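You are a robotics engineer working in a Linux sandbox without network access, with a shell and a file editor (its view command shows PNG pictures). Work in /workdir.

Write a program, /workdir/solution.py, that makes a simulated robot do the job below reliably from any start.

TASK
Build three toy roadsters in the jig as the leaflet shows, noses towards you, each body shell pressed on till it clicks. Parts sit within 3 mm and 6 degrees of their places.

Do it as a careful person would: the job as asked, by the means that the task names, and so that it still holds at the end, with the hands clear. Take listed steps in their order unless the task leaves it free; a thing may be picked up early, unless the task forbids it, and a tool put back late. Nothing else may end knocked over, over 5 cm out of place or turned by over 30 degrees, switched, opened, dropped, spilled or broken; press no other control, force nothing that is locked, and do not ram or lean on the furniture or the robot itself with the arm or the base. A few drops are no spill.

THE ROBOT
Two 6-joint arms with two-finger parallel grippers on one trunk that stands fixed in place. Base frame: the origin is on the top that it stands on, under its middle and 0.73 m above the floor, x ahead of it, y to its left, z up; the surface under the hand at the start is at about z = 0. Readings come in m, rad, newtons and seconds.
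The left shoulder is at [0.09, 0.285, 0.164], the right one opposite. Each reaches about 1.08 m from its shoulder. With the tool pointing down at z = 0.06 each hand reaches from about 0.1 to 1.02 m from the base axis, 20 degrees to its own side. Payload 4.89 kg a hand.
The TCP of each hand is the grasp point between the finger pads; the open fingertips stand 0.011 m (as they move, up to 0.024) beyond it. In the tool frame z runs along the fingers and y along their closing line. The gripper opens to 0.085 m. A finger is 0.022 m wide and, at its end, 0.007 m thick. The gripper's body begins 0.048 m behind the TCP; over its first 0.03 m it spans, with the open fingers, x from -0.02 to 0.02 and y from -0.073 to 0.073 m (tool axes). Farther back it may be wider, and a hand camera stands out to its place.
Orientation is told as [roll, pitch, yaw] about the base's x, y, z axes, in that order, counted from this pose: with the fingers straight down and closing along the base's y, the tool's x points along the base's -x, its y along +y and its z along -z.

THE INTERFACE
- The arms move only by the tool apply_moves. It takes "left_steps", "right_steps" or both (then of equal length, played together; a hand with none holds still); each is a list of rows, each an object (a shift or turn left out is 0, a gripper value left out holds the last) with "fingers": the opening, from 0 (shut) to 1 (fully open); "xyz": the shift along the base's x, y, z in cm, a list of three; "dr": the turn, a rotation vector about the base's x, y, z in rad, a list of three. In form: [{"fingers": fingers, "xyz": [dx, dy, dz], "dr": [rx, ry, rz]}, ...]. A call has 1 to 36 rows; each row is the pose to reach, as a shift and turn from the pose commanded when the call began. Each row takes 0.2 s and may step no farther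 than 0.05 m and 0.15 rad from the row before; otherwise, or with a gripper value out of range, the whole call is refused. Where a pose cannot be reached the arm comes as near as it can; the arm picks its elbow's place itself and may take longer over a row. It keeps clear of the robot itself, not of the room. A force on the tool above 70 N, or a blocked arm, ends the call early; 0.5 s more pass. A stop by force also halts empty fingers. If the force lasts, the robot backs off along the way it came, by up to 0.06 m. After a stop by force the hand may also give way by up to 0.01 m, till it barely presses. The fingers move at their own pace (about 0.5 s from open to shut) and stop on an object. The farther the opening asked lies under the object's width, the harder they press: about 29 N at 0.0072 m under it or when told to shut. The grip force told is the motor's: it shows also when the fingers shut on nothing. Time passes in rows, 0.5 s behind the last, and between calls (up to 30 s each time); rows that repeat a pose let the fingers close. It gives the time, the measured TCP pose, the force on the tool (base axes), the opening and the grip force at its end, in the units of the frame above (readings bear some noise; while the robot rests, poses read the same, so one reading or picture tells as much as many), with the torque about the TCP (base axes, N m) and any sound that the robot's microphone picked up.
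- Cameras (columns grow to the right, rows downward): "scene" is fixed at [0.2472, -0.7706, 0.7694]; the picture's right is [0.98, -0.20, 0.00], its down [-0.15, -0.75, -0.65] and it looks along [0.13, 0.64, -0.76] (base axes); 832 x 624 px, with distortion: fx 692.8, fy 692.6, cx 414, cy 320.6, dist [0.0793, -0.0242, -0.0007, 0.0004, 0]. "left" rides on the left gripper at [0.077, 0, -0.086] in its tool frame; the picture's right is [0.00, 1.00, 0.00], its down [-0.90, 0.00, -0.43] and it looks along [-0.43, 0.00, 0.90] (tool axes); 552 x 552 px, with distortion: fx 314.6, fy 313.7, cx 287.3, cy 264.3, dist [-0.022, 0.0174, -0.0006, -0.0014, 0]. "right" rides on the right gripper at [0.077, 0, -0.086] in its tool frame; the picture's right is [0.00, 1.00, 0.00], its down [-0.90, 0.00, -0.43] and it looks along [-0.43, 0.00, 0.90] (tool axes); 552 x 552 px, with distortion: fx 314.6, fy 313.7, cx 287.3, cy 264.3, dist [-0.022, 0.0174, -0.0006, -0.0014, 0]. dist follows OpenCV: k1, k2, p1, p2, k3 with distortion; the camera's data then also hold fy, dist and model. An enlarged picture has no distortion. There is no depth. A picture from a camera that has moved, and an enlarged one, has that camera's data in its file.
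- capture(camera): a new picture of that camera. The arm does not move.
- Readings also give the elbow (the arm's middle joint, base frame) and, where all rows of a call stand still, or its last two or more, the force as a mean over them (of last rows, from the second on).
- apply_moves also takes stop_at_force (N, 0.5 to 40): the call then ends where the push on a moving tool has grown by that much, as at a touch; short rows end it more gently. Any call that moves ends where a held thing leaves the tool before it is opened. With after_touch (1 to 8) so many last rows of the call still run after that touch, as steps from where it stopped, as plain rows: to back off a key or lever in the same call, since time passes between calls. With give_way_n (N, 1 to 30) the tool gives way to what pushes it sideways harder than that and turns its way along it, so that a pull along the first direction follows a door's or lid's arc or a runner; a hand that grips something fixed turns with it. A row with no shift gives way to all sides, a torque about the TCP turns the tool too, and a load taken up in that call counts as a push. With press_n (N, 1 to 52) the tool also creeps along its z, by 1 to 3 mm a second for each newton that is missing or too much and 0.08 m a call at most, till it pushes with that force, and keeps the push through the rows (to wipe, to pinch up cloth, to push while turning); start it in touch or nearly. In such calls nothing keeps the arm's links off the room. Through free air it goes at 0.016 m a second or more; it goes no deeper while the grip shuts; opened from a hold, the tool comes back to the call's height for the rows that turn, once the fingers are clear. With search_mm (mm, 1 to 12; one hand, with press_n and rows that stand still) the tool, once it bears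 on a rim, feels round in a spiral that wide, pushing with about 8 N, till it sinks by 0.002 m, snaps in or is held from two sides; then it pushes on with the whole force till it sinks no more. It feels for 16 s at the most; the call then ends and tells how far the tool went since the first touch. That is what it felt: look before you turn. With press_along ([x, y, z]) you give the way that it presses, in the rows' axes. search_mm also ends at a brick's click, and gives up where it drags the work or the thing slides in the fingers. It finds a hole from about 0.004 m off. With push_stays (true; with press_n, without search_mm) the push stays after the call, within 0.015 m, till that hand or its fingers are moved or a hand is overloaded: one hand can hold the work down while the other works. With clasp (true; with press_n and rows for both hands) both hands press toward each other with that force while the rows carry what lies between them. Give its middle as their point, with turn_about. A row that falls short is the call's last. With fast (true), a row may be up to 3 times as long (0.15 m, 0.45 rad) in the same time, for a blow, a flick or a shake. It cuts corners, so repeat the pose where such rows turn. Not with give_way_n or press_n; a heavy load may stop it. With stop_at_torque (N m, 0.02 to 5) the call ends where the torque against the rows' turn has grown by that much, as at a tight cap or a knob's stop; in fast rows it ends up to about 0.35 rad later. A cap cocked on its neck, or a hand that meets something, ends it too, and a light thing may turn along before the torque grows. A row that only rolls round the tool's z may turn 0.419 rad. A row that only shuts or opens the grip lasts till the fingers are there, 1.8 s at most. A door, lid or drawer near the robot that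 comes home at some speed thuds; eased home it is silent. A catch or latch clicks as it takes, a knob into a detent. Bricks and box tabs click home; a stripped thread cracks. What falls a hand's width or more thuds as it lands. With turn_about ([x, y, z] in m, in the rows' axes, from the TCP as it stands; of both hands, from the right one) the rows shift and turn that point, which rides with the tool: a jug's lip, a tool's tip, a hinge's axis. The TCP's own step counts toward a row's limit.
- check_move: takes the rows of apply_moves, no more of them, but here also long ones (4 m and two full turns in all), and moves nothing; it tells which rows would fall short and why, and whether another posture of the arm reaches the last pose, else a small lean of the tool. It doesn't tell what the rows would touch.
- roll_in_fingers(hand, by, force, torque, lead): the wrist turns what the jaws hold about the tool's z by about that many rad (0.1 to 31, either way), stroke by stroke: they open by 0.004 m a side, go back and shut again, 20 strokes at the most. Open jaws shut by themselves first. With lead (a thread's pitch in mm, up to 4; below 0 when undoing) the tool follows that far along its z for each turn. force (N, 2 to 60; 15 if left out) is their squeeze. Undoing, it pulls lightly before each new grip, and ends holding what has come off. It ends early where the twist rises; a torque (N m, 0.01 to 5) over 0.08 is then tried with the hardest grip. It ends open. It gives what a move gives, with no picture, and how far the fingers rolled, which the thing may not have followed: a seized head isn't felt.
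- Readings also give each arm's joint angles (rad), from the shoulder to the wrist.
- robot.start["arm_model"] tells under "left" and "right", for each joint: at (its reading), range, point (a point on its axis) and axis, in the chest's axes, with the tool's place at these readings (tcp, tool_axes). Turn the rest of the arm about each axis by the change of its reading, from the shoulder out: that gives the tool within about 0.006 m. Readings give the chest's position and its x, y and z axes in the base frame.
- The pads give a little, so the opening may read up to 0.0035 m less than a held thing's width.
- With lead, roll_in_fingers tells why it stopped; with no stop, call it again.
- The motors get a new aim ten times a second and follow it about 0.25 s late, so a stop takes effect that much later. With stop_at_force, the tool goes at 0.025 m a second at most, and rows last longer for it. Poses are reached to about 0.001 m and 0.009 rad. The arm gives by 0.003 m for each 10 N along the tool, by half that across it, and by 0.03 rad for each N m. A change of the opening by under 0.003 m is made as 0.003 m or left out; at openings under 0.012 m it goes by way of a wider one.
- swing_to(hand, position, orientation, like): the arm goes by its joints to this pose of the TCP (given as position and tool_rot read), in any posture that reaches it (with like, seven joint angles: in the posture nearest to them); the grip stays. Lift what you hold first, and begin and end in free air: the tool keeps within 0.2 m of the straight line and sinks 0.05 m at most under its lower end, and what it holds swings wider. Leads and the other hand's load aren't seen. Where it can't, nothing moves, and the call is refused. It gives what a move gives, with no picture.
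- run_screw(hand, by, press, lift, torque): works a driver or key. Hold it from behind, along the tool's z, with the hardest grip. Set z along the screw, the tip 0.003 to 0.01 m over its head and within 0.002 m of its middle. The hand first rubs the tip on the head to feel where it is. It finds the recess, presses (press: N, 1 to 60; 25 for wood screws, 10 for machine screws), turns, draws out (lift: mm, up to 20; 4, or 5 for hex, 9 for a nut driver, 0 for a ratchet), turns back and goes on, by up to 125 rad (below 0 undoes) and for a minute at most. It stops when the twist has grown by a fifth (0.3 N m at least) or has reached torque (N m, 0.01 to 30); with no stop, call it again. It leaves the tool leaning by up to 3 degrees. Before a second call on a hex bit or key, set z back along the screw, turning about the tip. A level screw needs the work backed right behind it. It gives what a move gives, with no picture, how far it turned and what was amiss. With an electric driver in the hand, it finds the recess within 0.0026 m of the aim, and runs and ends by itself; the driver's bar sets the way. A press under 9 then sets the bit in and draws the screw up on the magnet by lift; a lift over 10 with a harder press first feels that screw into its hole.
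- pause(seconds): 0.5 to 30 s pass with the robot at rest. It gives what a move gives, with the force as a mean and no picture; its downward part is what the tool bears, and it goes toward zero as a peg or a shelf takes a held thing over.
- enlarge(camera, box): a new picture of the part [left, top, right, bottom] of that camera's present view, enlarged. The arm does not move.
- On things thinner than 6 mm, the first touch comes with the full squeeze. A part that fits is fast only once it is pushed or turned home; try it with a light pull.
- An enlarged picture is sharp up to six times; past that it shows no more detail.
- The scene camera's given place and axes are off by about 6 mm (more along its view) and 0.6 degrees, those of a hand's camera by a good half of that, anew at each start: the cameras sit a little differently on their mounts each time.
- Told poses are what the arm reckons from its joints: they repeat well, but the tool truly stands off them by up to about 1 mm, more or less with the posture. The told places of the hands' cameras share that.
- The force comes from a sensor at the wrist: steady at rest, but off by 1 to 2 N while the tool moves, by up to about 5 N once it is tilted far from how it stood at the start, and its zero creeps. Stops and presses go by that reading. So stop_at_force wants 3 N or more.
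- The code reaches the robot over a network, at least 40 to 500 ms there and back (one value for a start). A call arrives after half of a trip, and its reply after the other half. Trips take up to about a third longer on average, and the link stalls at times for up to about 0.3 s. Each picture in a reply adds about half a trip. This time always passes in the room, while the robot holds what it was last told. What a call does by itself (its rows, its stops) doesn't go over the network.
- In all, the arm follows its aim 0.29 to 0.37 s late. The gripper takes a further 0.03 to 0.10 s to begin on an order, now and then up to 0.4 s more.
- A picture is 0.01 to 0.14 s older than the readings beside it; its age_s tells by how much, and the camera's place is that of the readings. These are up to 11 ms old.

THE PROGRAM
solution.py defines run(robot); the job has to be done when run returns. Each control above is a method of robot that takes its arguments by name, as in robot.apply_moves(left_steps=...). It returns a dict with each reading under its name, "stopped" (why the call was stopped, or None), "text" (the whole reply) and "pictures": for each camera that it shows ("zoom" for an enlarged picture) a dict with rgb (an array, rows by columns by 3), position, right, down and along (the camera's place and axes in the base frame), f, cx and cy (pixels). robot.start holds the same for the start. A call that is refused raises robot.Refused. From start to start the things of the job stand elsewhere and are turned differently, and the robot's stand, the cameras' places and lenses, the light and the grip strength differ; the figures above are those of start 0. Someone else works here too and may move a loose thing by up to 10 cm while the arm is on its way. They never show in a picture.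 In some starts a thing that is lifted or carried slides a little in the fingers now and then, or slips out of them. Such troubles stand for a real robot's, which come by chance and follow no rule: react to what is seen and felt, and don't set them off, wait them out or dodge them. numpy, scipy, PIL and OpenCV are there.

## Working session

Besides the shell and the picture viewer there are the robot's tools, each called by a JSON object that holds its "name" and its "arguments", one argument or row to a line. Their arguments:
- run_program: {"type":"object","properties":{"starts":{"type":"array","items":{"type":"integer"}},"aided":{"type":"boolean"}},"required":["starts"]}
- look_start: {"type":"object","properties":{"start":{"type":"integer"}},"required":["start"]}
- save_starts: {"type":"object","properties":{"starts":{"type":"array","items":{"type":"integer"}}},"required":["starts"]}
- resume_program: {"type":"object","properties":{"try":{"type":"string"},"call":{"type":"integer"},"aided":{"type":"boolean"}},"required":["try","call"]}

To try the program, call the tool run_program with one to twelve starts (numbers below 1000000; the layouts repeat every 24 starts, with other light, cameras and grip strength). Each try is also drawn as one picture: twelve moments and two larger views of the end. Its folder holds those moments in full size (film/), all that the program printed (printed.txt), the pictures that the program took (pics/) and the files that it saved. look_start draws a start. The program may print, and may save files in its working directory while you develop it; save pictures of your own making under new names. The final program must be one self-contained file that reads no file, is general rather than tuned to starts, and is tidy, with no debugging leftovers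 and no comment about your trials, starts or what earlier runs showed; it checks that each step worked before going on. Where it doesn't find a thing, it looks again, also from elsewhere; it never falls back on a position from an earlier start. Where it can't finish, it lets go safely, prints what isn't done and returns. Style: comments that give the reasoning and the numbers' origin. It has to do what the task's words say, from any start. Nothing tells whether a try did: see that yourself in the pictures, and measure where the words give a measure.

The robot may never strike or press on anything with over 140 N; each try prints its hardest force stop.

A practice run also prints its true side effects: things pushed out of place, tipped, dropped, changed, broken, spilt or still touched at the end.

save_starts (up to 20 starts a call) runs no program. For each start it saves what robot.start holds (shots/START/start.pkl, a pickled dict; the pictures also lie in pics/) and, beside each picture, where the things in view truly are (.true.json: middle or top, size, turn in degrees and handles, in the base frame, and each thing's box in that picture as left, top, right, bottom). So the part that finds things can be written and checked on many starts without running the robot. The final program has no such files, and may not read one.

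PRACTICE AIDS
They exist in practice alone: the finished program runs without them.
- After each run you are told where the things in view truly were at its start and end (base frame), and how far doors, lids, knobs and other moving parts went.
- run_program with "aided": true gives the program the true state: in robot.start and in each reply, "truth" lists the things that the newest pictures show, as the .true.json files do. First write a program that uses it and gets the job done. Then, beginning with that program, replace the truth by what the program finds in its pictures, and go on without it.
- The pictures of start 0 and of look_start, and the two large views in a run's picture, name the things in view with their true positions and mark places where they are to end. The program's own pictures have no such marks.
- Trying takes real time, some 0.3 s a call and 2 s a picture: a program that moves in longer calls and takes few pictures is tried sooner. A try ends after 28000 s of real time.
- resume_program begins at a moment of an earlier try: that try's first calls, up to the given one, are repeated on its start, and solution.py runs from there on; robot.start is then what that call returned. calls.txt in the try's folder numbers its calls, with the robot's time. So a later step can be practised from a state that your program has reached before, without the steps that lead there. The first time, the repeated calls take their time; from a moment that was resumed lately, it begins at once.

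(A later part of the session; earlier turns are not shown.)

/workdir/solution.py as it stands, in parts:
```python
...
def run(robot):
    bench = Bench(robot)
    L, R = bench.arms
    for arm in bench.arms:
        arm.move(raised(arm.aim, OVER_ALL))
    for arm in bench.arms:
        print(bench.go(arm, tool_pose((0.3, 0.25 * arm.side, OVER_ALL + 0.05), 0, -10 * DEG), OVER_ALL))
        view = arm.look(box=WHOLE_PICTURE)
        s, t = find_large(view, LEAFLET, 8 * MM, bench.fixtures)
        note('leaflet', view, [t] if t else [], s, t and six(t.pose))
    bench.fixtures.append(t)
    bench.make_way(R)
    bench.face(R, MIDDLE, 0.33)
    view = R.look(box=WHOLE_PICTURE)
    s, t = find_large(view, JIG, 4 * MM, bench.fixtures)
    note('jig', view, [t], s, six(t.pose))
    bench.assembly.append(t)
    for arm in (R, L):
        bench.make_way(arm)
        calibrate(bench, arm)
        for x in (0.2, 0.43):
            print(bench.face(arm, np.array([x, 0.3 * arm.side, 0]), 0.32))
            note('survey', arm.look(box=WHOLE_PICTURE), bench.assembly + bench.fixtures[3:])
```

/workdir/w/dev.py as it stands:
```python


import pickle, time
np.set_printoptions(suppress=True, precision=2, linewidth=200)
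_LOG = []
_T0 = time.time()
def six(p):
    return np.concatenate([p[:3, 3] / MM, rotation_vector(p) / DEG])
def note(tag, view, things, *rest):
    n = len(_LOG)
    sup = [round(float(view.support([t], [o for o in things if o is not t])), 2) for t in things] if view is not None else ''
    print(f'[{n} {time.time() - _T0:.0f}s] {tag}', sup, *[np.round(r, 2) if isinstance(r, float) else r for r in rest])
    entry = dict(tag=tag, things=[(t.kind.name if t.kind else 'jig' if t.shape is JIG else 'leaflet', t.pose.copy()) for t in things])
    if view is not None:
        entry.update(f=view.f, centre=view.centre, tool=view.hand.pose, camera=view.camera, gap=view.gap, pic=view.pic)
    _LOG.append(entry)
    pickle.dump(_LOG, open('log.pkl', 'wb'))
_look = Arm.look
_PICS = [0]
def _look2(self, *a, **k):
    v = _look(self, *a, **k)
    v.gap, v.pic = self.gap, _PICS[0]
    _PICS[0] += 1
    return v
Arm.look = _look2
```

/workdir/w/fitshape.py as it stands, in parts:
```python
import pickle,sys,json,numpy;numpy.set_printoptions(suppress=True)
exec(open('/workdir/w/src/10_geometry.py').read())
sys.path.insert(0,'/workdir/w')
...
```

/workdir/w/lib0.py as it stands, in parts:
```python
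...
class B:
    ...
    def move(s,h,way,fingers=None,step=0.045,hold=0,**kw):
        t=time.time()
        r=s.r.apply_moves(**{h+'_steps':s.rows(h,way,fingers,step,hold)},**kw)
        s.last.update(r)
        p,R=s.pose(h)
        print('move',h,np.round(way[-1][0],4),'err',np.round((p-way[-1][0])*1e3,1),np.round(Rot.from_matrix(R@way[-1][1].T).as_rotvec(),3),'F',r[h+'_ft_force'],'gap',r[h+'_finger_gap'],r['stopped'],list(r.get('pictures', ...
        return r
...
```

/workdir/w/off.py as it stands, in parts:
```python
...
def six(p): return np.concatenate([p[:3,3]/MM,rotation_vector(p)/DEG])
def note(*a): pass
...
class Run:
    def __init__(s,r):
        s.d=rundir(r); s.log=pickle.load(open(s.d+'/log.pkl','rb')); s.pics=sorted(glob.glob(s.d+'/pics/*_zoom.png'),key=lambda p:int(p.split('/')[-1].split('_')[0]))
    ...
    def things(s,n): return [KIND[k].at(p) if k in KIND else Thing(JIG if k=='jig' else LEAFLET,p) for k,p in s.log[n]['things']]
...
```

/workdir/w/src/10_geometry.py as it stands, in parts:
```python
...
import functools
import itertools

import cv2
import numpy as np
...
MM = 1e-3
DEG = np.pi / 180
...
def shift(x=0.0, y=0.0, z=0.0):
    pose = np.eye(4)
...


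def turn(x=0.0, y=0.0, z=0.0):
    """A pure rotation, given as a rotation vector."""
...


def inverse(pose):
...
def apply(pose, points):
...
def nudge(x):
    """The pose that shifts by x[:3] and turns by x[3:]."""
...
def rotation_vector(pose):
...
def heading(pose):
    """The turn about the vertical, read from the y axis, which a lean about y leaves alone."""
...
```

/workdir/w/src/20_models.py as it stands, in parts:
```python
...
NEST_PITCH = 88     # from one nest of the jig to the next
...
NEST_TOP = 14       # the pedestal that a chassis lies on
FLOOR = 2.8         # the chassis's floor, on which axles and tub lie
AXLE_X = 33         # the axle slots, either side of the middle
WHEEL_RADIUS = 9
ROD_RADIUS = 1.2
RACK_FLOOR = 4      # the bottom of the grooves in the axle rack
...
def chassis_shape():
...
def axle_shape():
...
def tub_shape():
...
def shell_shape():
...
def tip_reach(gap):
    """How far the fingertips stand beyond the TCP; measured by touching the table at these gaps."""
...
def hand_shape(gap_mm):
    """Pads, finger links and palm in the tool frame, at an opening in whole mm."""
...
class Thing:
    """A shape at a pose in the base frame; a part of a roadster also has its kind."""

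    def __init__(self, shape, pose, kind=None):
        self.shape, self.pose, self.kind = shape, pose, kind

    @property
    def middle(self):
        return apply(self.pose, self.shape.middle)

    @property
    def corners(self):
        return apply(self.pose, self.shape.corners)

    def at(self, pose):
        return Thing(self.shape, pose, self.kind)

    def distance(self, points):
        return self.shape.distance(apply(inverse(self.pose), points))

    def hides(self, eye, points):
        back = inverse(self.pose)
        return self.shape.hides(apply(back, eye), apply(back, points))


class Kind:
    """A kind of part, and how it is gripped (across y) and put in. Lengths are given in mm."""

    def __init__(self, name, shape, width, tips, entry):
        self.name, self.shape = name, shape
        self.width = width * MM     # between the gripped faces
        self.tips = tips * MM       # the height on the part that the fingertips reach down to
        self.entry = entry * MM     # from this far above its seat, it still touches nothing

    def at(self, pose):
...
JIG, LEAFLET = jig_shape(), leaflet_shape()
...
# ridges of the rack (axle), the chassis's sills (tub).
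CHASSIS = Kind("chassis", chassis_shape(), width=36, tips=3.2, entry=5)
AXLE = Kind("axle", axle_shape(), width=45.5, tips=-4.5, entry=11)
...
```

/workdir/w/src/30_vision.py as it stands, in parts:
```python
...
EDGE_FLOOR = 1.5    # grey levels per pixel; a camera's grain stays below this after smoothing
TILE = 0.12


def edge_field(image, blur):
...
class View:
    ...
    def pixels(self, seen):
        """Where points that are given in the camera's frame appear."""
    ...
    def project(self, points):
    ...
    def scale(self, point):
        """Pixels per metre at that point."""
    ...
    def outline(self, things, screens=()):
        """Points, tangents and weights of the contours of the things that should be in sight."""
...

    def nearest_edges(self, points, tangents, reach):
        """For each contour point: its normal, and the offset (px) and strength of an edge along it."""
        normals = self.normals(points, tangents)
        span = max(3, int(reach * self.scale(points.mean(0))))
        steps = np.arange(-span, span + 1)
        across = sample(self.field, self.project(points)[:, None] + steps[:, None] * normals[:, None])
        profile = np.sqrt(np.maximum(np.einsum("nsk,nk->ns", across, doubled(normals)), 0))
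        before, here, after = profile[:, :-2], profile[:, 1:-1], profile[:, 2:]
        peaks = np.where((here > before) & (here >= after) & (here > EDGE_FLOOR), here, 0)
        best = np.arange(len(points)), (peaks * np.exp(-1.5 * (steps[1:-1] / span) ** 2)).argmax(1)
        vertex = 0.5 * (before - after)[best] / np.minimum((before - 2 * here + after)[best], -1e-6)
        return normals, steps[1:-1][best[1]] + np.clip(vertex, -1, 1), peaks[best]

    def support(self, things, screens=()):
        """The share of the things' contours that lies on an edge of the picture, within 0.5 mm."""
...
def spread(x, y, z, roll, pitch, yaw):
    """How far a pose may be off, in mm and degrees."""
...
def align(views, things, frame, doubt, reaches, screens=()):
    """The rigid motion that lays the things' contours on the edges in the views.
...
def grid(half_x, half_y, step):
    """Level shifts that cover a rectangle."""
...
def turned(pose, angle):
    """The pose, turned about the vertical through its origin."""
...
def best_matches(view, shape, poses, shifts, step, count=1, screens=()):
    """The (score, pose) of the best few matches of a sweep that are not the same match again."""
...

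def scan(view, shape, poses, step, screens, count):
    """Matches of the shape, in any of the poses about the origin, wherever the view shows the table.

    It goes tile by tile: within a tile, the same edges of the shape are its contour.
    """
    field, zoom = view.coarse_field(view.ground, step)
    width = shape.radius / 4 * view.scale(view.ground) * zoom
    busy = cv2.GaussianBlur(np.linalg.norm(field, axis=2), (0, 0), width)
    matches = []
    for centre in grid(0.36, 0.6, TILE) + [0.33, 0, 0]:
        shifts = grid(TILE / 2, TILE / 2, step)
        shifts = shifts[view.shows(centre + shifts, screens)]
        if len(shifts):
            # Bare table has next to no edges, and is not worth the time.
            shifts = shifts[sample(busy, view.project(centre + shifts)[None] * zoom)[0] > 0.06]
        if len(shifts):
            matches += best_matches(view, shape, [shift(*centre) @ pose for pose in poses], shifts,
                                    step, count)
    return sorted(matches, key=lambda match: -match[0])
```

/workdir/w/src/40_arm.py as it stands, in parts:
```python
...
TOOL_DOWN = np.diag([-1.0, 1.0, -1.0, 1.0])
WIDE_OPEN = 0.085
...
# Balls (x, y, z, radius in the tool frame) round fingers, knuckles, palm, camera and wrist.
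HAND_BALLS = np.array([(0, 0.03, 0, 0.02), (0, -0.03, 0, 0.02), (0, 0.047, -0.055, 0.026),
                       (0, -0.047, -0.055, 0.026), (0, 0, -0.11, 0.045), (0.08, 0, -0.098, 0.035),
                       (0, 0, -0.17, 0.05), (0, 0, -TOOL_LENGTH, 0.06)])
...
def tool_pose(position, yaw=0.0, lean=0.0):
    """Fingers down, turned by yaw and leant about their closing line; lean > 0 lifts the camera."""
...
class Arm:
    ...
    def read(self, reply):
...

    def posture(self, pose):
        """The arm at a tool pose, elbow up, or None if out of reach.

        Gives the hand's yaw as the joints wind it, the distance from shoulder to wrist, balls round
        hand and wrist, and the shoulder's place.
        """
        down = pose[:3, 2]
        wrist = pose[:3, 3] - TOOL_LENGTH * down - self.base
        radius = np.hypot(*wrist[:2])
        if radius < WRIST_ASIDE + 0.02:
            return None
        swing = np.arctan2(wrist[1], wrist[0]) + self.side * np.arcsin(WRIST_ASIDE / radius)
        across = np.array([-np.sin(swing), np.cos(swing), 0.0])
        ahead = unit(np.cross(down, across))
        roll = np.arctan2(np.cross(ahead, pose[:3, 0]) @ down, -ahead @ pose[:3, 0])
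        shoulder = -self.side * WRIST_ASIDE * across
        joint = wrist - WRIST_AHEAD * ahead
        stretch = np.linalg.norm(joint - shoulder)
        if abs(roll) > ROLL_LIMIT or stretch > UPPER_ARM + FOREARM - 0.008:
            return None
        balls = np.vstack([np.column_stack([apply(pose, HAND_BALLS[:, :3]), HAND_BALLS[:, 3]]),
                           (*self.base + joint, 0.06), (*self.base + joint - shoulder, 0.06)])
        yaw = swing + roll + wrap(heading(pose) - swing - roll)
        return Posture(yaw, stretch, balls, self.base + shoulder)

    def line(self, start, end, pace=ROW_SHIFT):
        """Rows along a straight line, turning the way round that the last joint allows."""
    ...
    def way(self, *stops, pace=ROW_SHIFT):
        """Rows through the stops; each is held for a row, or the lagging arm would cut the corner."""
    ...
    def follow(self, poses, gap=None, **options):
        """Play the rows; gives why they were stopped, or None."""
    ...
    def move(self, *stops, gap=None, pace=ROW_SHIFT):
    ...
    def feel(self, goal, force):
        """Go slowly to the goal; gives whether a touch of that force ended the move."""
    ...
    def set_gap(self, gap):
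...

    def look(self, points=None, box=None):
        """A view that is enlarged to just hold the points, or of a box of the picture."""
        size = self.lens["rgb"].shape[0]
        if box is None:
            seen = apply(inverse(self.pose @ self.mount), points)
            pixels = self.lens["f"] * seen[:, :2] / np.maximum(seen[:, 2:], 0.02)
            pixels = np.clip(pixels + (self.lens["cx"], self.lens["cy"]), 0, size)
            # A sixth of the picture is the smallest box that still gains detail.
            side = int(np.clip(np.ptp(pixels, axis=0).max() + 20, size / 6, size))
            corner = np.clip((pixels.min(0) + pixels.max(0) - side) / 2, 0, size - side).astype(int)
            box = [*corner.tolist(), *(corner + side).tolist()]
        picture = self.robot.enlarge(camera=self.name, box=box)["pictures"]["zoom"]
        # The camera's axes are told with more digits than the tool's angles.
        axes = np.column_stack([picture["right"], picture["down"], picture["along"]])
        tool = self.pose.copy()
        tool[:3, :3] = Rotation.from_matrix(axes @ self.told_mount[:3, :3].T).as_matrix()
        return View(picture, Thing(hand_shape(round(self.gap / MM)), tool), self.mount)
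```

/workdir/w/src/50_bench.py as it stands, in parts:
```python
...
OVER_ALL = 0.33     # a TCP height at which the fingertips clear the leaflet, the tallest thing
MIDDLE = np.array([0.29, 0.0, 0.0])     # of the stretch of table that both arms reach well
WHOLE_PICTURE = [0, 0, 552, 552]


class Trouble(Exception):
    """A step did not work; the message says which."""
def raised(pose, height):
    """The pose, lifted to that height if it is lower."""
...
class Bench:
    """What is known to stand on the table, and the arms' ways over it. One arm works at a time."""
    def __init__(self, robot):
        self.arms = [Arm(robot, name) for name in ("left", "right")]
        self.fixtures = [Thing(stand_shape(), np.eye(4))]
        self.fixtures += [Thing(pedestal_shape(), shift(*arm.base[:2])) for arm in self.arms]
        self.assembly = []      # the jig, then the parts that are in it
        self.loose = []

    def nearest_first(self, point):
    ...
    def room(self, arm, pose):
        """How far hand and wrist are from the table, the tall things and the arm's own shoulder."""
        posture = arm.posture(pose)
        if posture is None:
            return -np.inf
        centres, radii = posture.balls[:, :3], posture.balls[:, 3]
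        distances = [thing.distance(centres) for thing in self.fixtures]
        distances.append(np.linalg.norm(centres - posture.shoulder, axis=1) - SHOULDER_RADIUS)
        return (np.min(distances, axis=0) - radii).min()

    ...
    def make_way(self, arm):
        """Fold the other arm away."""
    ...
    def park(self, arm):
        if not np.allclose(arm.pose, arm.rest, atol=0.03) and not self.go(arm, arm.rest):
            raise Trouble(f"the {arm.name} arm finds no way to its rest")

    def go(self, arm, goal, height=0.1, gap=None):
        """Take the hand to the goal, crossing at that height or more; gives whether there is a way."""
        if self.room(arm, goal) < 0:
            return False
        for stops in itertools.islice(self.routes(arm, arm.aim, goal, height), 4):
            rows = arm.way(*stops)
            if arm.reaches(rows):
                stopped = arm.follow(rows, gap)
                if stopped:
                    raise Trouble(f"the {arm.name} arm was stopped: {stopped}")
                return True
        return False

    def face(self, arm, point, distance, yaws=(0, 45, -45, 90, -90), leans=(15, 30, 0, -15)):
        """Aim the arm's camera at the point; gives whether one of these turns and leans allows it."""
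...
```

```bash
cd /workdir; python3 - <<'E'
p='w/src/20_models.py'; s=open(p).read()
s=s.replace('''        self.shape, self.pose, self.kind = shape, pose, kind
''','''        self.shape, self.pose, self.kind = shape, pose, kind
        self.merit = 0.0    # how well it matched the picture that it was found in
''')
s=s.replace('''    def __init__(self, name, shape, width, tips, entry):
        self.name, self.shape = name, shape
''','''    def __init__(self, name, shape, seats, width, tips, entry):
        self.name, self.shape = name, shape
        self.seats = [shift(x * MM, 0, z * MM) for x, z in seats]   # on the chassis; its own: the nest
''')
s=s[:s.index('CHASSIS = Kind')]+'''CHASSIS = Kind("chassis", chassis_shape(), [(-0.8, NEST_TOP)], width=36, tips=3.2, entry=5)
AXLE = Kind("wheel axle", axle_shape(), [(x, FLOOR + ROD_RADIUS) for x in (AXLE_X, -AXLE_X)],
            width=45.5, tips=-4.5, entry=11)
TUB = Kind("seat tub", tub_shape(), [(0, FLOOR)], width=27, tips=9, entry=11)
SHELL = Kind("body shell", shell_shape(), [(0, 2)], width=43, tips=4, entry=29)
KINDS = CHASSIS, AXLE, TUB, SHELL   # in the leaflet's order
'''
open(p,'w').write(s)
p='w/src/50_bench.py'; s=open(p).read()
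s=s.replace('''height=0.1, gap=None):
        """Take the hand to the goal, crossing at that height or more; gives whether there is a way."""
''','''height=0.1, gap=None, onward=()):
        """Take the hand to the goal, crossing at that height or more; gives whether there is a way.

        It does not set out unless it could go on from there to the `onward` poses.
        """
''').replace("if arm.reaches(rows):","if arm.reaches(arm.way(*stops, *onward)):")
s=s.replace("from the table, the tall things","from the tall things")
open(p,'w').write(s)
E
cat > w/src/60_finding.py <<'E'


# ---------------------------------------------------------------- finding

# Places that together show the table within reach, then the same ground again from between them.
SURVEY = [np.array([x, y, 0.0]) for x, y in (
    (0.2, -0.3), (0.41, -0.3), (0.2, 0.3), (0.43, 0.3), (0.2, 0), (0.45, 0), (0.3, -0.5), (0.3, 0.5),
    (0.12, -0.18), (0.12, 0.18), (0.56, 0.2), (0.54, 0.45))]
SURE = 0.45     # the merit that true parts reach in a survey, and clutter does not


def find_large(view, shape, step, screens):
    """The best match of a large thing that faces the robot within 45 degrees, or None."""
    poses = [turn(z=angle) for angle in np.arange(-45 * DEG, 45 * DEG, step / shape.radius)]
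    found = []
    for score, pose in scan(view, shape, poses, step, screens, 2)[:8]:
        thing = Thing(shape, pose)
        # The camera's mount is not yet known, which shows as an error in height and tilt.
        motion = align([view], [thing], pose, spread(8, 8, 8, 1, 1, 3), (6, 5, 4, 3, 2, 1.5), screens)
        thing.pose = motion @ pose
        # Two edges of a wall fit a corner of the leaflet well, so it counts how much of it is seen.
        thing.merit = view.support([thing], screens) * min(1.0, 1.5 * view.share(thing, screens))
        found.append(thing)
    return max((thing for thing in found if thing.merit > SURE), key=MERIT, default=None)


def find_leaflet(bench):
    """Note where the leaflet stands, looking from above it, so that the hands can keep off it."""
    for arm in bench.arms:
        arm.move(raised(arm.aim, OVER_ALL))
    for y, lean in ((0.25, -10), (0.12, -20), (0.4, -5)):
        found = []
        for arm in bench.arms:
            if bench.go(arm, tool_pose((0.3, y * arm.side, 0.38), 0, lean * DEG), OVER_ALL, WIDE_OPEN):
                view = arm.look()
                found.append(find_large(view, LEAFLET, 8 * MM, bench.fixtures))
                note("leaflet", view, [t for t in found[-1:] if t], found[-1] and (found[-1].merit, six(found[-1].pose)))
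        if any(found):
            bench.fixtures.append(max(filter(None, found), key=MERIT))
            return
    raise Trouble("the leaflet is not in sight, so the hands cannot be kept off it")


def find_jig(bench):
    for place in (MIDDLE, *SURVEY):
        view = bench.view_of(place)
        jig = view and find_large(view, JIG, 4 * MM, bench.fixtures)
        if jig:
            note("jig", view, [jig], jig.merit, six(jig.pose))
            bench.assembly.append(jig)
            return
    raise Trouble("the jig is not in sight")


def calibrate(bench, arm):
    """Find the camera's true mount, and the jig's place, from views of the jig from several sides.

    The told mount is up to a centimetre off, and the parts have less than 1 mm of play.
    """
    bench.make_way(arm)
    jig = bench.assembly[0]
    guess = np.concatenate([np.zeros(6), jig.pose[:2, 3], [heading(jig.pose)]])
    doubt = np.concatenate([spread(3, 3, 6, 0.4, 0.4, 0.4), [5 * MM, 5 * MM, DEG]])
    sightings = []

    def unpack(x):
        return arm.told_mount @ nudge(x[:6]), shift(*x[6:8]) @ turn(z=x[8])

    def misses(x):
        mount, pose = unpack(x)
        errors = [(view.pixels(apply(inverse(view.hand.pose @ mount) @ pose, points)) - pixels)
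                  / view.scale(jig.middle) / MM for view, points, pixels in sightings]
        return np.concatenate([np.concatenate(errors).ravel(), (x - guess) / doubt])

    # Turning the hand tells the mount's error from the jig's; the last three are spares.
    for yaw, lean, distance in ((0, 20, 0.24), (0, -10, 0.17), (90, 0, 0.19), (170, 0, 0.18),
                                (130, 15, 0.22), (50, 10, 0.2), (-30, 0, 0.2)):
        if not bench.face(arm, jig.middle, distance, (yaw, yaw - 30), (lean, lean + 15)):
            continue
        view = arm.look(apply(jig.pose, grid(0.06, 0.1, 0.02)))
        poses = [shift(*depth * MM * view.camera[:3, 2]) @ turned(jig.pose, angle * DEG)
                 for depth in range(-20, 21, 4) for angle in (-1, 0, 1)]
        seen = best_fit(view, jig, poses, grid(0.016, 0.016, 2 * MM), 2.5 * MM, spread(6, 6, 6, 2, 2, 2))
        note("calibrate", view, [seen])
        if seen.merit > 0.7:
            points = view.outline([seen])[0][::5]
            sightings.append((view, apply(inverse(seen.pose), points), view.project(points)))
            arm.mount, jig.pose = unpack(least_squares(misses, guess, x_scale=MM).x)
        if len(sightings) == 4:
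            note("mount", None, [], arm.name, six(inverse(arm.told_mount) @ arm.mount), six(jig.pose), np.sqrt(np.mean(least_squares(misses, guess, x_scale=MM).fun ** 2)))
            return
    raise Trouble(f"the {arm.name} camera does not see the jig from enough sides")


def parts_in(view, kind, screens):
    """The likely parts of a kind that stand upright on the table (or lie in the rack) in a view."""
    lying = shift(z=(WHEEL_RADIUS + RACK_FLOOR - 1) * MM) if kind is AXLE else np.eye(4)
    poses = [turn(z=angle * DEG) @ lying for angle in range(0, 180 if kind is AXLE else 360, 6)]
    for score, pose in scan(view, kind.shape, poses, 3 * MM, screens, 3 * len(kind.seats))[:20]:
        if score > 0.25:
            part = kind.at(pose)
            part.pose = align([view], [part], pose, spread(4, 4, 2, 0.3, 0.3, 5), (3, 3, 2, 1.5)) @ pose
            part.merit = (score + view.support([part])) / 2
            if part.merit > 0.8 * SURE:
                yield part


def overlap(one, other):
    return any((a.distance(apply(b.pose, b.shape.points[::3])) < 0).mean() > 0.02
               for a, b in ((one, other), (other, one))
               if np.linalg.norm(a.middle - b.middle) < a.shape.radius + b.shape.radius)


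def survey(bench, place, kinds):
    """Look at a place, and keep the best matches of each kind, as many as are not yet in the jig."""
    view = bench.view_of(place)
    if view is None:
        return
    found = [part for kind in kinds for part in parts_in(view, kind, bench.fixtures + bench.assembly)]
    kept = []
    # An axle's few edges also fit a piece of any larger part, so the larger ones choose first.
    for part in sorted(bench.loose + found, key=lambda part: 0.15 * (part.kind is AXLE) - part.merit):
        others = kept + bench.assembly
        if (sum(other.kind is part.kind for other in others) < 3 * len(part.kind.seats)
                and not any(overlap(part, other) for other in others)):
            kept.append(part)
    bench.loose = kept
    note("survey", view, kept, [(p.kind.name[-4:], round(p.merit, 2)) for p in kept])
E
python3 - <<'E'
p='/workdir/w/src/30_vision.py'; s=open(p).read()
s=s.replace('''    def nearest_edges(''','''    def share(self, thing, screens=()):
        """How much of the thing's contour is in sight."""
        whole = thing.shape.outline(apply(inverse(thing.pose), self.eye))
        return len(self.outline([thing], screens)[0]) / max(len(whole), 1)

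    def nearest_edges(''',1)
s=s.replace("TILE = 0.12\n","TILE = 0.12\nMERIT = operator.attrgetter(\"merit\")\n")
s=s.replace('''def scan(''','''def best_fit(view, thing, poses, shifts, step, doubt, screens=(), count=4):
    """The thing where it fits best: the best matches of a sweep, each aligned, judged by support."""
    fits = []
    for _, pose in best_matches(view, thing.shape, poses, shifts, step, count, screens):
        reaches = np.geomspace(1.5 * step / MM, 0.6, 7)
        fit = thing.at(align([view], [thing.at(pose)], pose, doubt, reaches, screens) @ pose)
        fit.merit = view.support([fit], screens)
        fits.append(fit)
    return max(fits, key=MERIT)


def scan(''',1)
open(p,'w').write(s)
p='/workdir/w/src/10_geometry.py'; s=open(p).read()
s=s.replace("import itertools\n","import itertools\nimport operator\n"); open(p,'w').write(s)
p='/workdir/w/src/40_arm.py'; s=open(p).read()
s=s.replace('''points=None, box=None):
        """A view that is enlarged to just hold the points, or of a box of the picture."""
        size = self.lens["rgb"].shape[0]
        if box is None:
''','''points=None):
        """A view of the whole picture, or one that is enlarged to just hold the points."""
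        size = self.lens["rgb"].shape[0]
        box = [0, 0, size, size]
        if points is not None:
''')
open(p,'w').write(s)
p='/workdir/w/src/50_bench.py'; s=open(p).read()
s=s.replace("WHOLE_PICTURE = [0, 0, 552, 552]\n","")
s+='''
    def view_of(self, place, distance=0.32):
        """A whole picture of a place, or None. From 0.32 m it shows 0.5 by 0.3 m at 1 px per mm."""
        for arm in self.nearest_first(place):
            self.make_way(arm)
            if self.face(arm, place, distance):
                return arm.look()
        return None
'''
open(p,'w').write(s)
E
cat > w/src/70_handling.py <<'E'


# ---------------------------------------------------------------- picking up and putting in

HOVER = 0.07    # this far above its grip, a part is in the middle of the hand's picture
SEEN = 0.5      # the least support of a part that is where it is believed to be
SQUEEZE = 8 * MM    # the fingers press their hardest from 7.2 mm under a thing's width

Grip = collections.namedtuple("Grip", "cost arm part hold gap")


def finger_room(pose, gap, things):
    """How far fingers and camera are from the things."""
    points = apply(pose, hand_shape(round(gap / MM)).points)
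    camera = apply(pose, CAMERA_BALL[None, :3])
    near = [thing for thing in things if np.linalg.norm(thing.middle - pose[:3, 3]) < 0.25]
    return min([1.0] + [min(thing.distance(points).min(), thing.distance(camera)[0] - CAMERA_BALL[3])
                        for thing in near])


def grips(bench, part, seat):
    """The ways to hold a part that leave room both where it lies and in its seat."""
    kind = part.kind
    neighbours = [thing for thing in bench.loose + bench.assembly if thing is not part]
    for arm, flip, lean in itertools.product(bench.arms, (0, np.pi), (0, 10, 20, 30, 42, -12, -25)):
        # A leaning pad's lower corner, 11 mm from its middle, takes the place of its tip.
        hold = (shift(z=kind.tips + 11 * MM * abs(np.sin(lean * DEG))) @ turn(z=flip)
                @ turn(y=lean * DEG) @ TOOL_DOWN @ shift(z=-tip_reach(kind.width)))
        room = min(bench.room(arm, shift(z=height) @ pose @ hold)
                   for pose in (part.pose, seat) for height in (0, HOVER))
        if room < 0:
            continue
        for spare in (12, 8, 5):
            gap = kind.width + spare * MM
            if finger_room(part.pose @ hold, gap, neighbours) > 1.5 * MM:
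                # Upright fingers hold best; next come room to spare and not changing arms.
                cost = (abs(lean) / 10 + (lean < 0) + 100 * max(0.02 - room, 0) + (12 - spare) / 4
                        + 0.8 * arm.resting + 0.1 * flip)
                yield Grip(cost, arm, part, hold, gap)
                break


def locate(bench, arm, part):
    """Look at a part from close by; gives it as it fits best near its place, either way round."""
    screens = [thing for thing in bench.loose + bench.assembly + bench.fixtures if thing is not part
               and np.linalg.norm(thing.middle - part.middle) < thing.shape.radius + 0.1]
    view = arm.look(np.concatenate([part.corners + offset for offset in grid(0.012, 0.012, 0.012)]))
    poses = [turned(part.pose, (angle + flip) * DEG) for angle in (-8, -4, 0, 4, 8) for flip in (0, 180)]
    doubt = spread(3, 3, 3, 3, 0.01, 4) if part.kind is AXLE else spread(3, 3, 1, 0.5, 0.5, 4)
    seen = best_fit(view, part, poses[::1 + (part.kind is AXLE)], grid(0.012, 0.012, 1.5 * MM), 1.5 * MM, doubt, screens, 6)
    note("locate", view, [seen], part.kind.name, six(seen.pose), six(inverse(part.pose) @ seen.pose))
    return seen


def reach_for(bench, kind, seat):
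    """Bring a hand over the part of that kind that is easiest to take; gives the grip."""
    parts = [part for part in bench.loose if part.kind is kind]
    for grip in sorted((grip for part in parts for grip in grips(bench, part, seat)), key=lambda grip: grip.cost):
        bench.make_way(grip.arm)
        pose = grip.part.pose @ grip.hold
        note("grip", None, [], grip.arm.name, grip.cost, six(grip.hold @ TOOL_DOWN), grip.gap / MM, six(grip.part.pose))
        if bench.go(grip.arm, shift(z=HOVER) @ pose, gap=grip.gap, onward=[pose]):
            return grip
    raise Trouble(f"no {kind.name} can be reached")


def pick(bench, kind, seat):
    """Take a part; gives the arm, and the part's pose in its tool frame."""
    _, arm, part, hold, gap = reach_for(bench, kind, seat)
    seen = locate(bench, arm, part)
    if seen.merit < SEEN:
        bench.loose.remove(part)
        raise Trouble(f"the {kind.name} is no longer where it was")
    reversed_ = seen.pose[:3, 0] @ part.pose[:3, 0] < 0
    part.pose, part.merit = seen.pose, 1.0
    if reversed_:
        return pick(bench, kind, seat)
    pose = part.pose @ hold
    arm.move(shift(z=0.03) @ pose)
    if arm.feel(pose, 6):
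        arm.move(shift(z=HOVER) @ arm.aim)
        raise Trouble(f"the fingers met something beside the {kind.name}")
    arm.set_gap(kind.width - SQUEEZE)
    note("closed", None, [], arm.gap / MM, six(inverse(pose) @ arm.pose), arm.reply[arm.name + "_ft_force"], arm.reply[arm.name + "_gripper_force"])
    if not holds(arm, kind):
        arm.set_gap(gap)
        arm.move(shift(z=HOVER) @ arm.aim)
        raise Trouble(f"the fingers did not get hold of the {kind.name}")
    bench.loose.remove(part)
    # The closing fingers centre the part and square it; only x, z and pitch stay as they were.
    offset = hold @ inverse(arm.pose) @ part.pose
    return arm, inverse(hold) @ shift(offset[0, 3], 0, offset[2, 3]) @ turn(y=rotation_vector(offset)[1])


def holds(arm, kind):
    """The pads give by up to 3.5 mm; empty fingers go on to the opening asked for."""
    return -5 * MM < arm.gap - kind.width < 3 * MM


def refit_assembly(bench, view, screens=()):
    """Move the jig and all in it to where this view sees them: the arm's errors vary with its posture."""
    jig = bench.assembly[0]
    motion = align([view], bench.assembly, jig.pose, spread(1, 1, 0.5, 0.1, 0.1, 0.3), (2, 1.5, 1, 0.7, 0.6), screens)
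    for thing in bench.assembly:
        thing.pose = motion @ thing.pose


def refit_held(view, part):
    """The part as it now sits in the fingers, between which it may have slid or tipped."""
    pitches = (0,) if part.kind is AXLE else range(-12, 13, 3)
    poses = [part.pose @ turn(y=pitch * DEG) for pitch in pitches]
    shifts = grid(0.008, 0.006, MM)[:, [0, 2, 1]] @ part.pose[:3, :3].T
    doubt = spread(2, 0.5, 1, 0.7, 0.01 if part.kind is AXLE else 2, 0.7)
    stayed = best_fit(view, part, [part.pose], np.zeros((1, 3)), MM, doubt)
    slid = best_fit(view, part, poses, shifts, MM, doubt)
    note("held", None, [], stayed.merit, six(inverse(part.pose) @ stayed.pose), slid.merit, six(inverse(part.pose) @ slid.pose))
    return slid if slid.merit > stayed.merit + 0.05 else stayed


def put(bench, arm, kind, held, base, seat):
    """Carry the held part to its seat on the base, and lower it till it bears."""
    def over_seat(height):
        return shift(z=height) @ base.pose @ seat @ inverse(held)

    if not bench.go(arm, over_seat(kind.entry + 0.008), onward=[over_seat(0)]):
        raise Trouble(f"there is no way to the jig with the {kind.name}")
    for attempt in range(6):
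        part = kind.at(arm.pose @ held)
        view = arm.look(np.concatenate([part.corners, apply(base.pose @ seat, grid(0.04, 0.04, 0.04))]))
        part = refit_held(view, kind.at(view.hand.pose @ held))
        held = inverse(view.hand.pose) @ part.pose
        refit_assembly(bench, view, [part])
        note("over", view, [part, *bench.assembly][:2], six(inverse(base.pose @ seat) @ part.pose), 'jig', six(bench.assembly[0].pose))
        arm.move(over_seat(kind.entry))
        if attempt == 0:
            continue
        note("entry", None, [], six(inverse(base.pose @ seat) @ arm.pose @ held))
        arm.feel(over_seat(-5 * MM), 8)
        miss = inverse(base.pose @ seat) @ arm.pose @ held
        note("touch", None, [], six(miss), arm.reply[arm.name + "_ft_force"], arm.reply["stopped"])
        if kind is SHELL:
            note("text", None, [], arm.reply["text"])
            arm.follow([arm.aim] * 10, press_n=30, press_along=[0, 0, -1])
            note("press", None, [], six(inverse(base.pose @ seat) @ arm.pose @ held), arm.reply["text"], list(arm.reply))
            break
        if miss[2, 3] < 1.0 * MM:
            break
        arm.move(over_seat(kind.entry + 0.003))
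    part = kind.at(arm.pose @ held)
    arm.set_gap(kind.width + 8 * MM)
    arm.move(shift(z=0.05) @ arm.aim)
    view = arm.look(np.concatenate([part.corners, apply(base.pose @ seat, grid(0.06, 0.06, 0.06))]))
    refit_assembly(bench, view, [part])
    part.pose = base.pose @ seat
    doubt = spread(1, 1, 1, 1, 0.01 if kind is AXLE else 1, 1)
    part = best_fit(view, part, [part.pose], grid(0.003, 0.003, MM), MM, doubt, bench.assembly)
    note("seated", view, [part, *bench.assembly], six(inverse(base.pose @ seat) @ part.pose), 'jig', six(bench.assembly[0].pose))
    bench.assembly.append(part)
    return part


def run(robot):
    bench = Bench(robot)
    find_leaflet(bench)
    find_jig(bench)
    for arm in bench.arms[::-1]:
        calibrate(bench, arm)
        for place in SURVEY[:4]:
            if place[1] * arm.side > 0:
                survey(bench, place, KINDS)
    jig = bench.assembly[0]
    cars = []
    for kind in KINDS:
        for nest in range(3):
            for seat in kind.seats:
                base = jig if kind is CHASSIS else cars[nest]
                if kind is CHASSIS:
                    seat = shift(y=(nest - 1) * NEST_PITCH * MM) @ seat
                for attempt in range(4):
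                    try:
                        for place in SURVEY:
                            if not any(part.kind is kind for part in bench.loose):
                                survey(bench, place, [kind])
                        arm, held = pick(bench, kind, base.pose @ seat)
                        break
                    except Trouble as trouble:
                        print(trouble)
                cars.append(put(bench, arm, kind, held, base, seat))
E
python3 - <<'E'
p='/workdir/w/src/40_arm.py'; s=open(p).read()
s=s.replace('''HAND_BALLS = np''','''CAMERA_BALL = np.array([0.08, 0, -0.098, 0.035])
HAND_BALLS = np''').replace("(0, 0, -0.11, 0.045), (0.08, 0, -0.098, 0.035),","(0, 0, -0.11, 0.045), CAMERA_BALL,")
s=s.replace('''    def posture(''','''    @property
    def resting(self):
        return np.allclose(self.pose, self.rest, atol=0.03)

    def posture(''',1)
open(p,'w').write(s)
p='/workdir/w/src/50_bench.py'; s=open(p).read()
s=s.replace("not np.allclose(arm.pose, arm.rest, atol=0.03)","not arm.resting")
s=s.replace('("left", "right")]','("right", "left")]')
open(p,'w').write(s)
p='/workdir/w/src/70_handling.py'; s=open(p).read()
s=s.replace("bench.arms[::-1]","bench.arms")
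open(p,'w').write(s)
E
cat > w/build.sh <<'E'
#!/bin/bash
cd /workdir
if [ "$1" = final ]; then cat w/src/*.py | grep -v '^ *note(' > solution.py; else cat w/src/*.py w/dev.py "$@" > solution.py; fi
python3 -c "import solution" && rm -rf __pycache__
E
chmod +x w/build.sh; w/build.sh
cat > w/t4.py <<'E'
exec(open('/workdir/w/off.py').read().split("if __name__")[0])
def truth(s):
    out=[]
    for c in ('scene','left','right'):
        for t in json.load(open(f'/workdir/shots/{s}/pics/000_{c}.true.json'))['things']:
            if not any(np.allclose(t['centre'],u['centre']) for u in out): out.append(t)
    return out
class Rb: pass
def mkbench(s):
    r=Rb(); r.start=pickle.load(open(f'/workdir/shots/{s}/start.pkl','rb')); b=Bench(r)
    for t in truth(s):
        p=shift(*t['centre'][:2])@turn(z=(t['yaw']+90)*DEG)
        if 'leaflet' in t['name']: b.fixtures.append(Thing(LEAFLET,p@shift(-.0965)))
        for k in KINDS:
            if k.name in t['name']: b.loose.append(k.at(shift(z=.013*(k is AXLE))@p))
    return b
if __name__=='__main__':
  for s in range(24):
    b=mkbench(s); line=[]
    for p in b.loose:
        g=sorted(grips(b,p,shift(.28,0,.016)),key=lambda g:g.cost)
        if not g: line.append(f'{p.kind.name[-4:]}{p.pose[:2,3]} NONE')
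        elif g[0].cost>.4 or g[0].arm.side*p.pose[1,3]<0: line.append(f'{p.kind.name[-4:]}{p.pose[:2,3]} {g[0].arm.name[0]} c{g[0].cost:.1f} n{len(g)}')
    print(s,len(b.loose),'; '.join(line))
E
time python3 w/t4.py
```

```text
0 15 ssis[0.32 0.23] r c0.0 n21; axle[0.43 0.28] r c0.0 n26; axle[0.44 0.26] r c0.0 n27; ssis[0.15 0.22] r c0.0 n18; axle[0.46 0.23] r c0.0 n25; axle[0.48 0.2 ] r c0.0 n24;  tub[ 0.32 -0.34] l c0.0 n25; ssis[0.26 0.39] r c0.0 n13; axle[0.5  0.18] r c0.0 n22;  tub[ 0.2  -0.44] l c1.5 n4; hell[ 0.26 -0.25] l c0.0 n16; hell[ 0.2  -0.34] l c1.6 n9
1 15 ssis[0.23 0.17] r c0.0 n24; axle[0.35 0.35] r c0.0 n24; axle[0.36 0.32] r c0.0 n25; ssis[0.21 0.25] r c0.0 n18; axle[0.36 0.28] r c0.0 n27; axle[0.36 0.25] r c0.0 n27;  tub[ 0.3  -0.37] l c0.0 n16; ssis[0.24 0.34] r c0.0 n13; axle[0.36 0.22] r c0.0 n28; axle[0.36 0.19] r c0.0 n28;  tub[ 0.32 -0.5 ] r c1.0 n8; hell[ 0.12 -0.21] l c0.0 n17; hell[ 0.25 -0.26] l c0.0 n15; hell[ 0.2  -0.38] l c0.3 n7
2 15 ssis[0.15 0.15] r c0.0 n22; axle[0.49 0.33] r c0.0 n22; axle[0.48 0.3 ] r c0.0 n24; ssis[0.29 0.19] r c0.0 n20; axle[0.47 0.27] r c0.0 n25; axle[0.45 0.24] r c0.0 n26; ssis[0.25 0.33] r c0.0 n15; axle[0.44 0.21] r c0.0 n27; axle[0.43 0.18] r c0.0 n27;  tub[ 0.28 -0.49] r c1.8 n6; hell[ 0.23 -0.21] l c0.0 n20; hell[ 0.26 -0.29] l c0.0 n19; hell[ 0.24 -0.39] l c0.3 n12
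3 15 ssis[0.19 0.2 ] r c0.0 n20; axle[0.47 0.35] r c0.0 n22; axle[0.47 0.32] r c0.0 n23; ssis[0.35 0.2 ] r c0.0 n22; axle[0.47 0.29] r c0.0 n24; axle[0.47 0.26] r c0.0 n26; ssis[0.35 0.28] r c0.0 n24; axle[0.47 0.23] r c0.0 n27; axle[0.47 0.2 ] r c0.0 n27;  tub[ 0.28 -0.45] l c0.0 n11; hell[ 0.25 -0.25] l c0.0 n18; hell[ 0.23 -0.33] l c0.0 n13
4 14 ssis[0.27 0.26] r c0.0 n19; axle[0.49 0.34] r c0.0 n22; axle[0.48 0.31] r c0.0 n23; ssis[0.18 0.33] r c0.3 n9; axle[0.47 0.28] r c0.0 n24; axle[0.46 0.25] r c0.0 n25; ssis[0.23 0.43] r c0.3 n8; axle[0.45 0.22] r c0.0 n27; axle[0.44 0.19] r c0.0 n27; hell[ 0.19 -0.29] l c0.0 n15
5 15 ssis[0.17 0.24] r c0.0 n14; axle[0.43 0.38] r c0.0 n22; ssis[0.29 0.34] r c0.0 n17; axle[0.42 0.34] r c0.0 n23; axle[0.42 0.31] r c0.0 n24; ssis[0.26 0.41] r c0.2 n11; axle[0.41 0.28] r c0.0 n25; axle[0.41 0.25] r c0.0 n27; hell[ 0.19 -0.28] l c0.0 n14
6 14 ssis[0.17 0.26] r c0.0 n16; axle[0.43 0.39] r c0.0 n22; axle[0.42 0.36] r c0.0 n22; ssis[0.22 0.34] r c0.3 n13; axle[0.41 0.33] r c0.0 n24; axle[0.4  0.29] r c0.0 n25; axle[0.4  0.26] r c0.0 n26; axle[0.39 0.23] r c0.0 n27;  tub[ 0.13 -0.27] l c0.0 n14; hell[ 0.25 -0.28] l c0.0 n17
7 14 ssis[0.13 0.16] r c0.0 n22; axle[0.42 0.28] r c0.0 n27; axle[0.44 0.25] r c0.0 n28; ssis[0.32 0.25] r c0.0 n22; axle[0.46 0.23] r c0.0 n27; axle[0.47 0.2 ] r c0.0 n26; ssis[0.2  0.32] r c0.0 n11; axle[0.49 0.17] r c0.0 n24; axle[0.51 0.15] r c0.0 n24; hell[ 0.22 -0.22] l c0.0 n19; hell[ 0.2 -0.3] l c0.0 n12
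8 14 ssis[0.16 0.25] r c0.0 n13; axle[0.48 0.31] r c0.0 n23; axle[0.49 0.28] r c0.0 n24; ssis[0.33 0.27] r c0.0 n23; axle[0.51 0.25] r c0.0 n25; axle[0.52 0.22] r c0.0 n25; axle[0.53 0.19] r c0.0 n25; axle[0.54 0.16] r c0.0 n23; hell[ 0.25 -0.27] l c0.0 n18
9 15 ssis[0.2  0.25] r c0.0 n17; axle[0.5  0.33] r c0.0 n22; ssis[0.26 0.33] r c0.0 n17; axle[0.5 0.3] r c0.0 n24; axle[0.5  0.27] r c0.0 n24; axle[0.5  0.24] r c0.0 n26; axle[0.5 0.2] r c0.0 n27;  tub[ 0.33 -0.39] l c0.0 n11; hell[ 0.21 -0.28] l c0.0 n16
10 15 ssis[0.18 0.16] r c0.0 n23; axle[0.42 0.33] r c0.0 n24; axle[0.42 0.3 ] r c0.0 n25; ssis[0.29 0.25] r c0.0 n19; axle[0.41 0.27] r c0.0 n26; axle[0.41 0.24] r c0.0 n27; ssis[0.26 0.35] r c0.0 n14; axle[0.41 0.2 ] r c0.0 n27; axle[0.4  0.17] r c0.0 n28; hell[ 0.19 -0.23] l c0.0 n17; hell[ 0.26 -0.31] l c0.0 n17; hell[ 0.26 -0.38] l c0.0 n14
11 15 ssis[0.25 0.26] r c0.0 n19; axle[0.48 0.35] r c0.0 n22; ssis[0.26 0.35] r c0.0 n16; axle[0.49 0.32] r c0.0 n23; axle[0.5  0.28] r c0.0 n23;  tub[ 0.36 -0.29] r c0.4 n26; ssis[0.23 0.46] r c0.0 n12; axle[0.51 0.25] r c0.0 n23; axle[0.52 0.22] r c0.0 n23;  tub[ 0.13 -0.29] l c0.0 n13; hell[ 0.26 -0.28] l c0.0 n17
12 13 axle[0.37 0.33] r c0.0 n25; axle[0.38 0.3 ] r c0.0 n26; ssis[0.12 0.23] r c0.0 n16; axle[0.39 0.27] r c0.0 n27; axle[0.4  0.23] r c0.0 n28; ssis[0.2  0.31] r c0.3 n12; axle[0.41 0.2 ] r c0.0 n28; axle[0.41 0.17] r c0.0 n28; hell[ 0.21 -0.21] l c0.0 n20; hell[ 0.19 -0.29] l c0.0 n11; hell[ 0.24 -0.38] l c0.3 n13
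13 13 axle[0.36 0.35] r c0.0 n24; axle[0.36 0.32] r c0.0 n25;  tub[ 0.36 -0.2 ] r c0.7 n28; ssis[0.12 0.18] r c0.3 n19; axle[0.36 0.28] r c0.0 n26; axle[0.36 0.25] r c0.0 n27; axle[0.36 0.22] r c0.0 n28; axle[0.36 0.19] r c0.0 n28;  tub[ 0.32 -0.43] l c0.0 n12; hell[ 0.27 -0.26] l c0.0 n17; hell[ 0.2  -0.34] l c0.3 n7
14 15 ssis[0.24 0.16] r c0.0 n27; axle[0.4  0.32] r c0.0 n24; axle[0.39 0.29] r c0.0 n25; ssis[0.23 0.23] r c0.0 n18; axle[0.39 0.26] r c0.0 n27; axle[0.39 0.23] r c0.0 n27; ssis[0.27 0.35] r c0.0 n17; axle[0.38 0.2 ] r c0.0 n28; axle[0.38 0.17] r c0.0 n28;  tub[ 0.22 -0.49] r c3.0 n3; hell[ 0.24 -0.22] l c0.0 n22; hell[ 0.27 -0.31] l c0.0 n18; hell[ 0.26 -0.39] l c0.0 n13
15 13 axle[0.39 0.34] r c0.0 n24; axle[0.39 0.3 ] r c0.0 n25; ssis[0.24 0.24] r c0.0 n18; axle[0.4  0.27] r c0.0 n26; axle[0.4  0.24] r c0.0 n27; axle[0.4  0.21] r c0.0 n28; axle[0.4  0.17] r c0.0 n28; hell[ 0.26 -0.23] l c0.0 n19; hell[ 0.26 -0.3 ] l c0.0 n18; hell[ 0.19 -0.38] l c1.4 n6
16 15 ssis[0.21 0.15] r c0.0 n26; axle[0.39 0.33] r c0.0 n24; axle[0.39 0.3 ] r c0.0 n25; ssis[0.24 0.22] r c0.0 n22; axle[0.38 0.27] r c0.0 n26; axle[0.38 0.24] r c0.0 n27; ssis[0.15 0.32] r c1.5 n7; axle[0.37 0.21] r c0.0 n28; axle[0.36 0.18] r c0.0 n28; hell[ 0.25 -0.3 ] l c0.0 n15; hell[ 0.19 -0.39] l c2.5 n6
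17 14 ssis[0.26 0.26] r c0.0 n18; axle[0.44 0.39] r c0.0 n16; axle[0.42 0.36] r c0.0 n16; axle[0.41 0.34] r c0.0 n17; axle[0.39 0.31] r c0.0 n17; ssis[0.25 0.43] r c0.0 n5; axle[0.38 0.28] r c0.0 n18; axle[0.36 0.25] r c0.0 n19;  tub[ 0.13 -0.29] l c0.4 n13; hell[ 0.24 -0.29] l c0.0 n16
18 15 ssis[0.18 0.14] r c0.0 n22; axle[0.36 0.32] r c0.0 n25; axle[0.37 0.29] r c0.0 n26; ssis[0.26 0.24] r c0.0 n21; axle[0.38 0.26] r c0.0 n27; axle[0.38 0.23] r c0.0 n28; ssis[0.21 0.31] r c0.0 n15; axle[0.39 0.2 ] r c0.0 n28; axle[0.39 0.17] r c0.0 n28;  tub[ 0.33 -0.48] r c0.8 n11; hell[ 0.14 -0.19] l c0.0 n14; hell[ 0.27 -0.27] l c0.0 n17; hell[ 0.26 -0.35] l c0.0 n15
19 13 ssis[0.19 0.2 ] r c0.0 n19; axle[0.48 0.34] r c0.0 n22; axle[0.47 0.31] r c0.0 n23; ssis[0.14 0.28] r c0.0 n14; axle[0.46 0.28] r c0.0 n24; axle[0.44 0.26] r c0.0 n25; ssis[0.21 0.38] r c0.3 n8; axle[0.43 0.23] r c0.0 n27; axle[0.41 0.2 ] r c0.0 n27;  tub[ 0.25 -0.42] l c0.0 n9; hell[ 0.27 -0.26] l c0.0 n19
20 15 ssis[0.17 0.24] r c0.0 n17; axle[0.45 0.33] r c0.0 n24; axle[0.46 0.3 ] r c0.0 n24;  tub[ 0.38 -0.11] r c0.8 n24; ssis[0.3  0.33] r c0.0 n17; axle[0.47 0.27] r c0.0 n24; axle[0.47 0.24] r c0.0 n23; ssis[0.27 0.44] r c0.0 n15; axle[0.48 0.21] r c0.0 n24; axle[0.49 0.18] r c0.0 n22;  tub[ 0.12 -0.3 ] l c3.2 n7; hell[ 0.23 -0.2 ] l c0.0 n22; hell[ 0.23 -0.28] l c0.0 n17
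21 15 ssis[0.19 0.18] r c0.0 n19; axle[0.44 0.35] r c0.0 n17; axle[0.43 0.33] r c0.0 n18; ssis[0.26 0.25] r c0.0 n19; axle[0.41 0.3 ] r c0.0 n18; axle[0.4  0.27] r c0.0 n19; ssis[0.19 0.33] r c0.0 n13; axle[0.38 0.24] r c0.0 n20; axle[0.37 0.21] r c0.0 n20;  tub[ 0.33 -0.46] r c0.5 n7; hell[ 0.15 -0.21] l c0.0 n18; hell[ 0.24 -0.29] l c0.0 n18; hell[ 0.24 -0.38] l c0.2 n12
22 15 ssis[0.15 0.21] r c0.0 n19; axle[0.42 0.38] r c0.0 n22; axle[0.42 0.34] r c0.0 n23; ssis[0.29 0.21] r c0.0 n20; axle[0.42 0.31] r c0.0 n24; axle[0.41 0.28] r c0.0 n25; ssis[0.2  0.37] r c0.3 n9; axle[0.41 0.25] r c0.0 n27; axle[0.41 0.21] r c0.0 n27; hell[ 0.26 -0.25] l c0.0 n18; hell[ 0.24 -0.33] l c0.0 n13
23 15 ssis[0.13 0.14] r c0.3 n14; axle[0.42 0.34] r c0.0 n23; axle[0.41 0.31] r c0.0 n24; ssis[0.18 0.23] r c0.0 n17; axle[0.39 0.28] r c0.0 n25; axle[0.38 0.25] r c0.0 n27; ssis[0.18 0.33] r c0.3 n8; axle[0.37 0.22] r c0.0 n27; axle[0.36 0.19] r c0.0 n28;  tub[ 0.29 -0.47] r c1.1 n6; hell[ 0.24 -0.29] l c0.0 n17; hell[ 0.21 -0.38] l c0.3 n8
real	0m23.434s
user	0m23.245s
sys	0m0.101s
```

```bash
cd /workdir; python3 - <<'E'
p='/workdir/w/src/70_handling.py'; s=open(p).read()
s=s.replace("+ 0.8 * arm.resting + 0.1 * flip)","+ 2 * np.linalg.norm(part.middle - arm.base) + 0.5 * arm.resting + 0.1 * flip)")
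s=s.replace("next come room to spare and not changing arms","next come room to spare, a short reach, and keeping on")
open(p,'w').write(s)
E
w/build.sh
```

```text
(no output)
```

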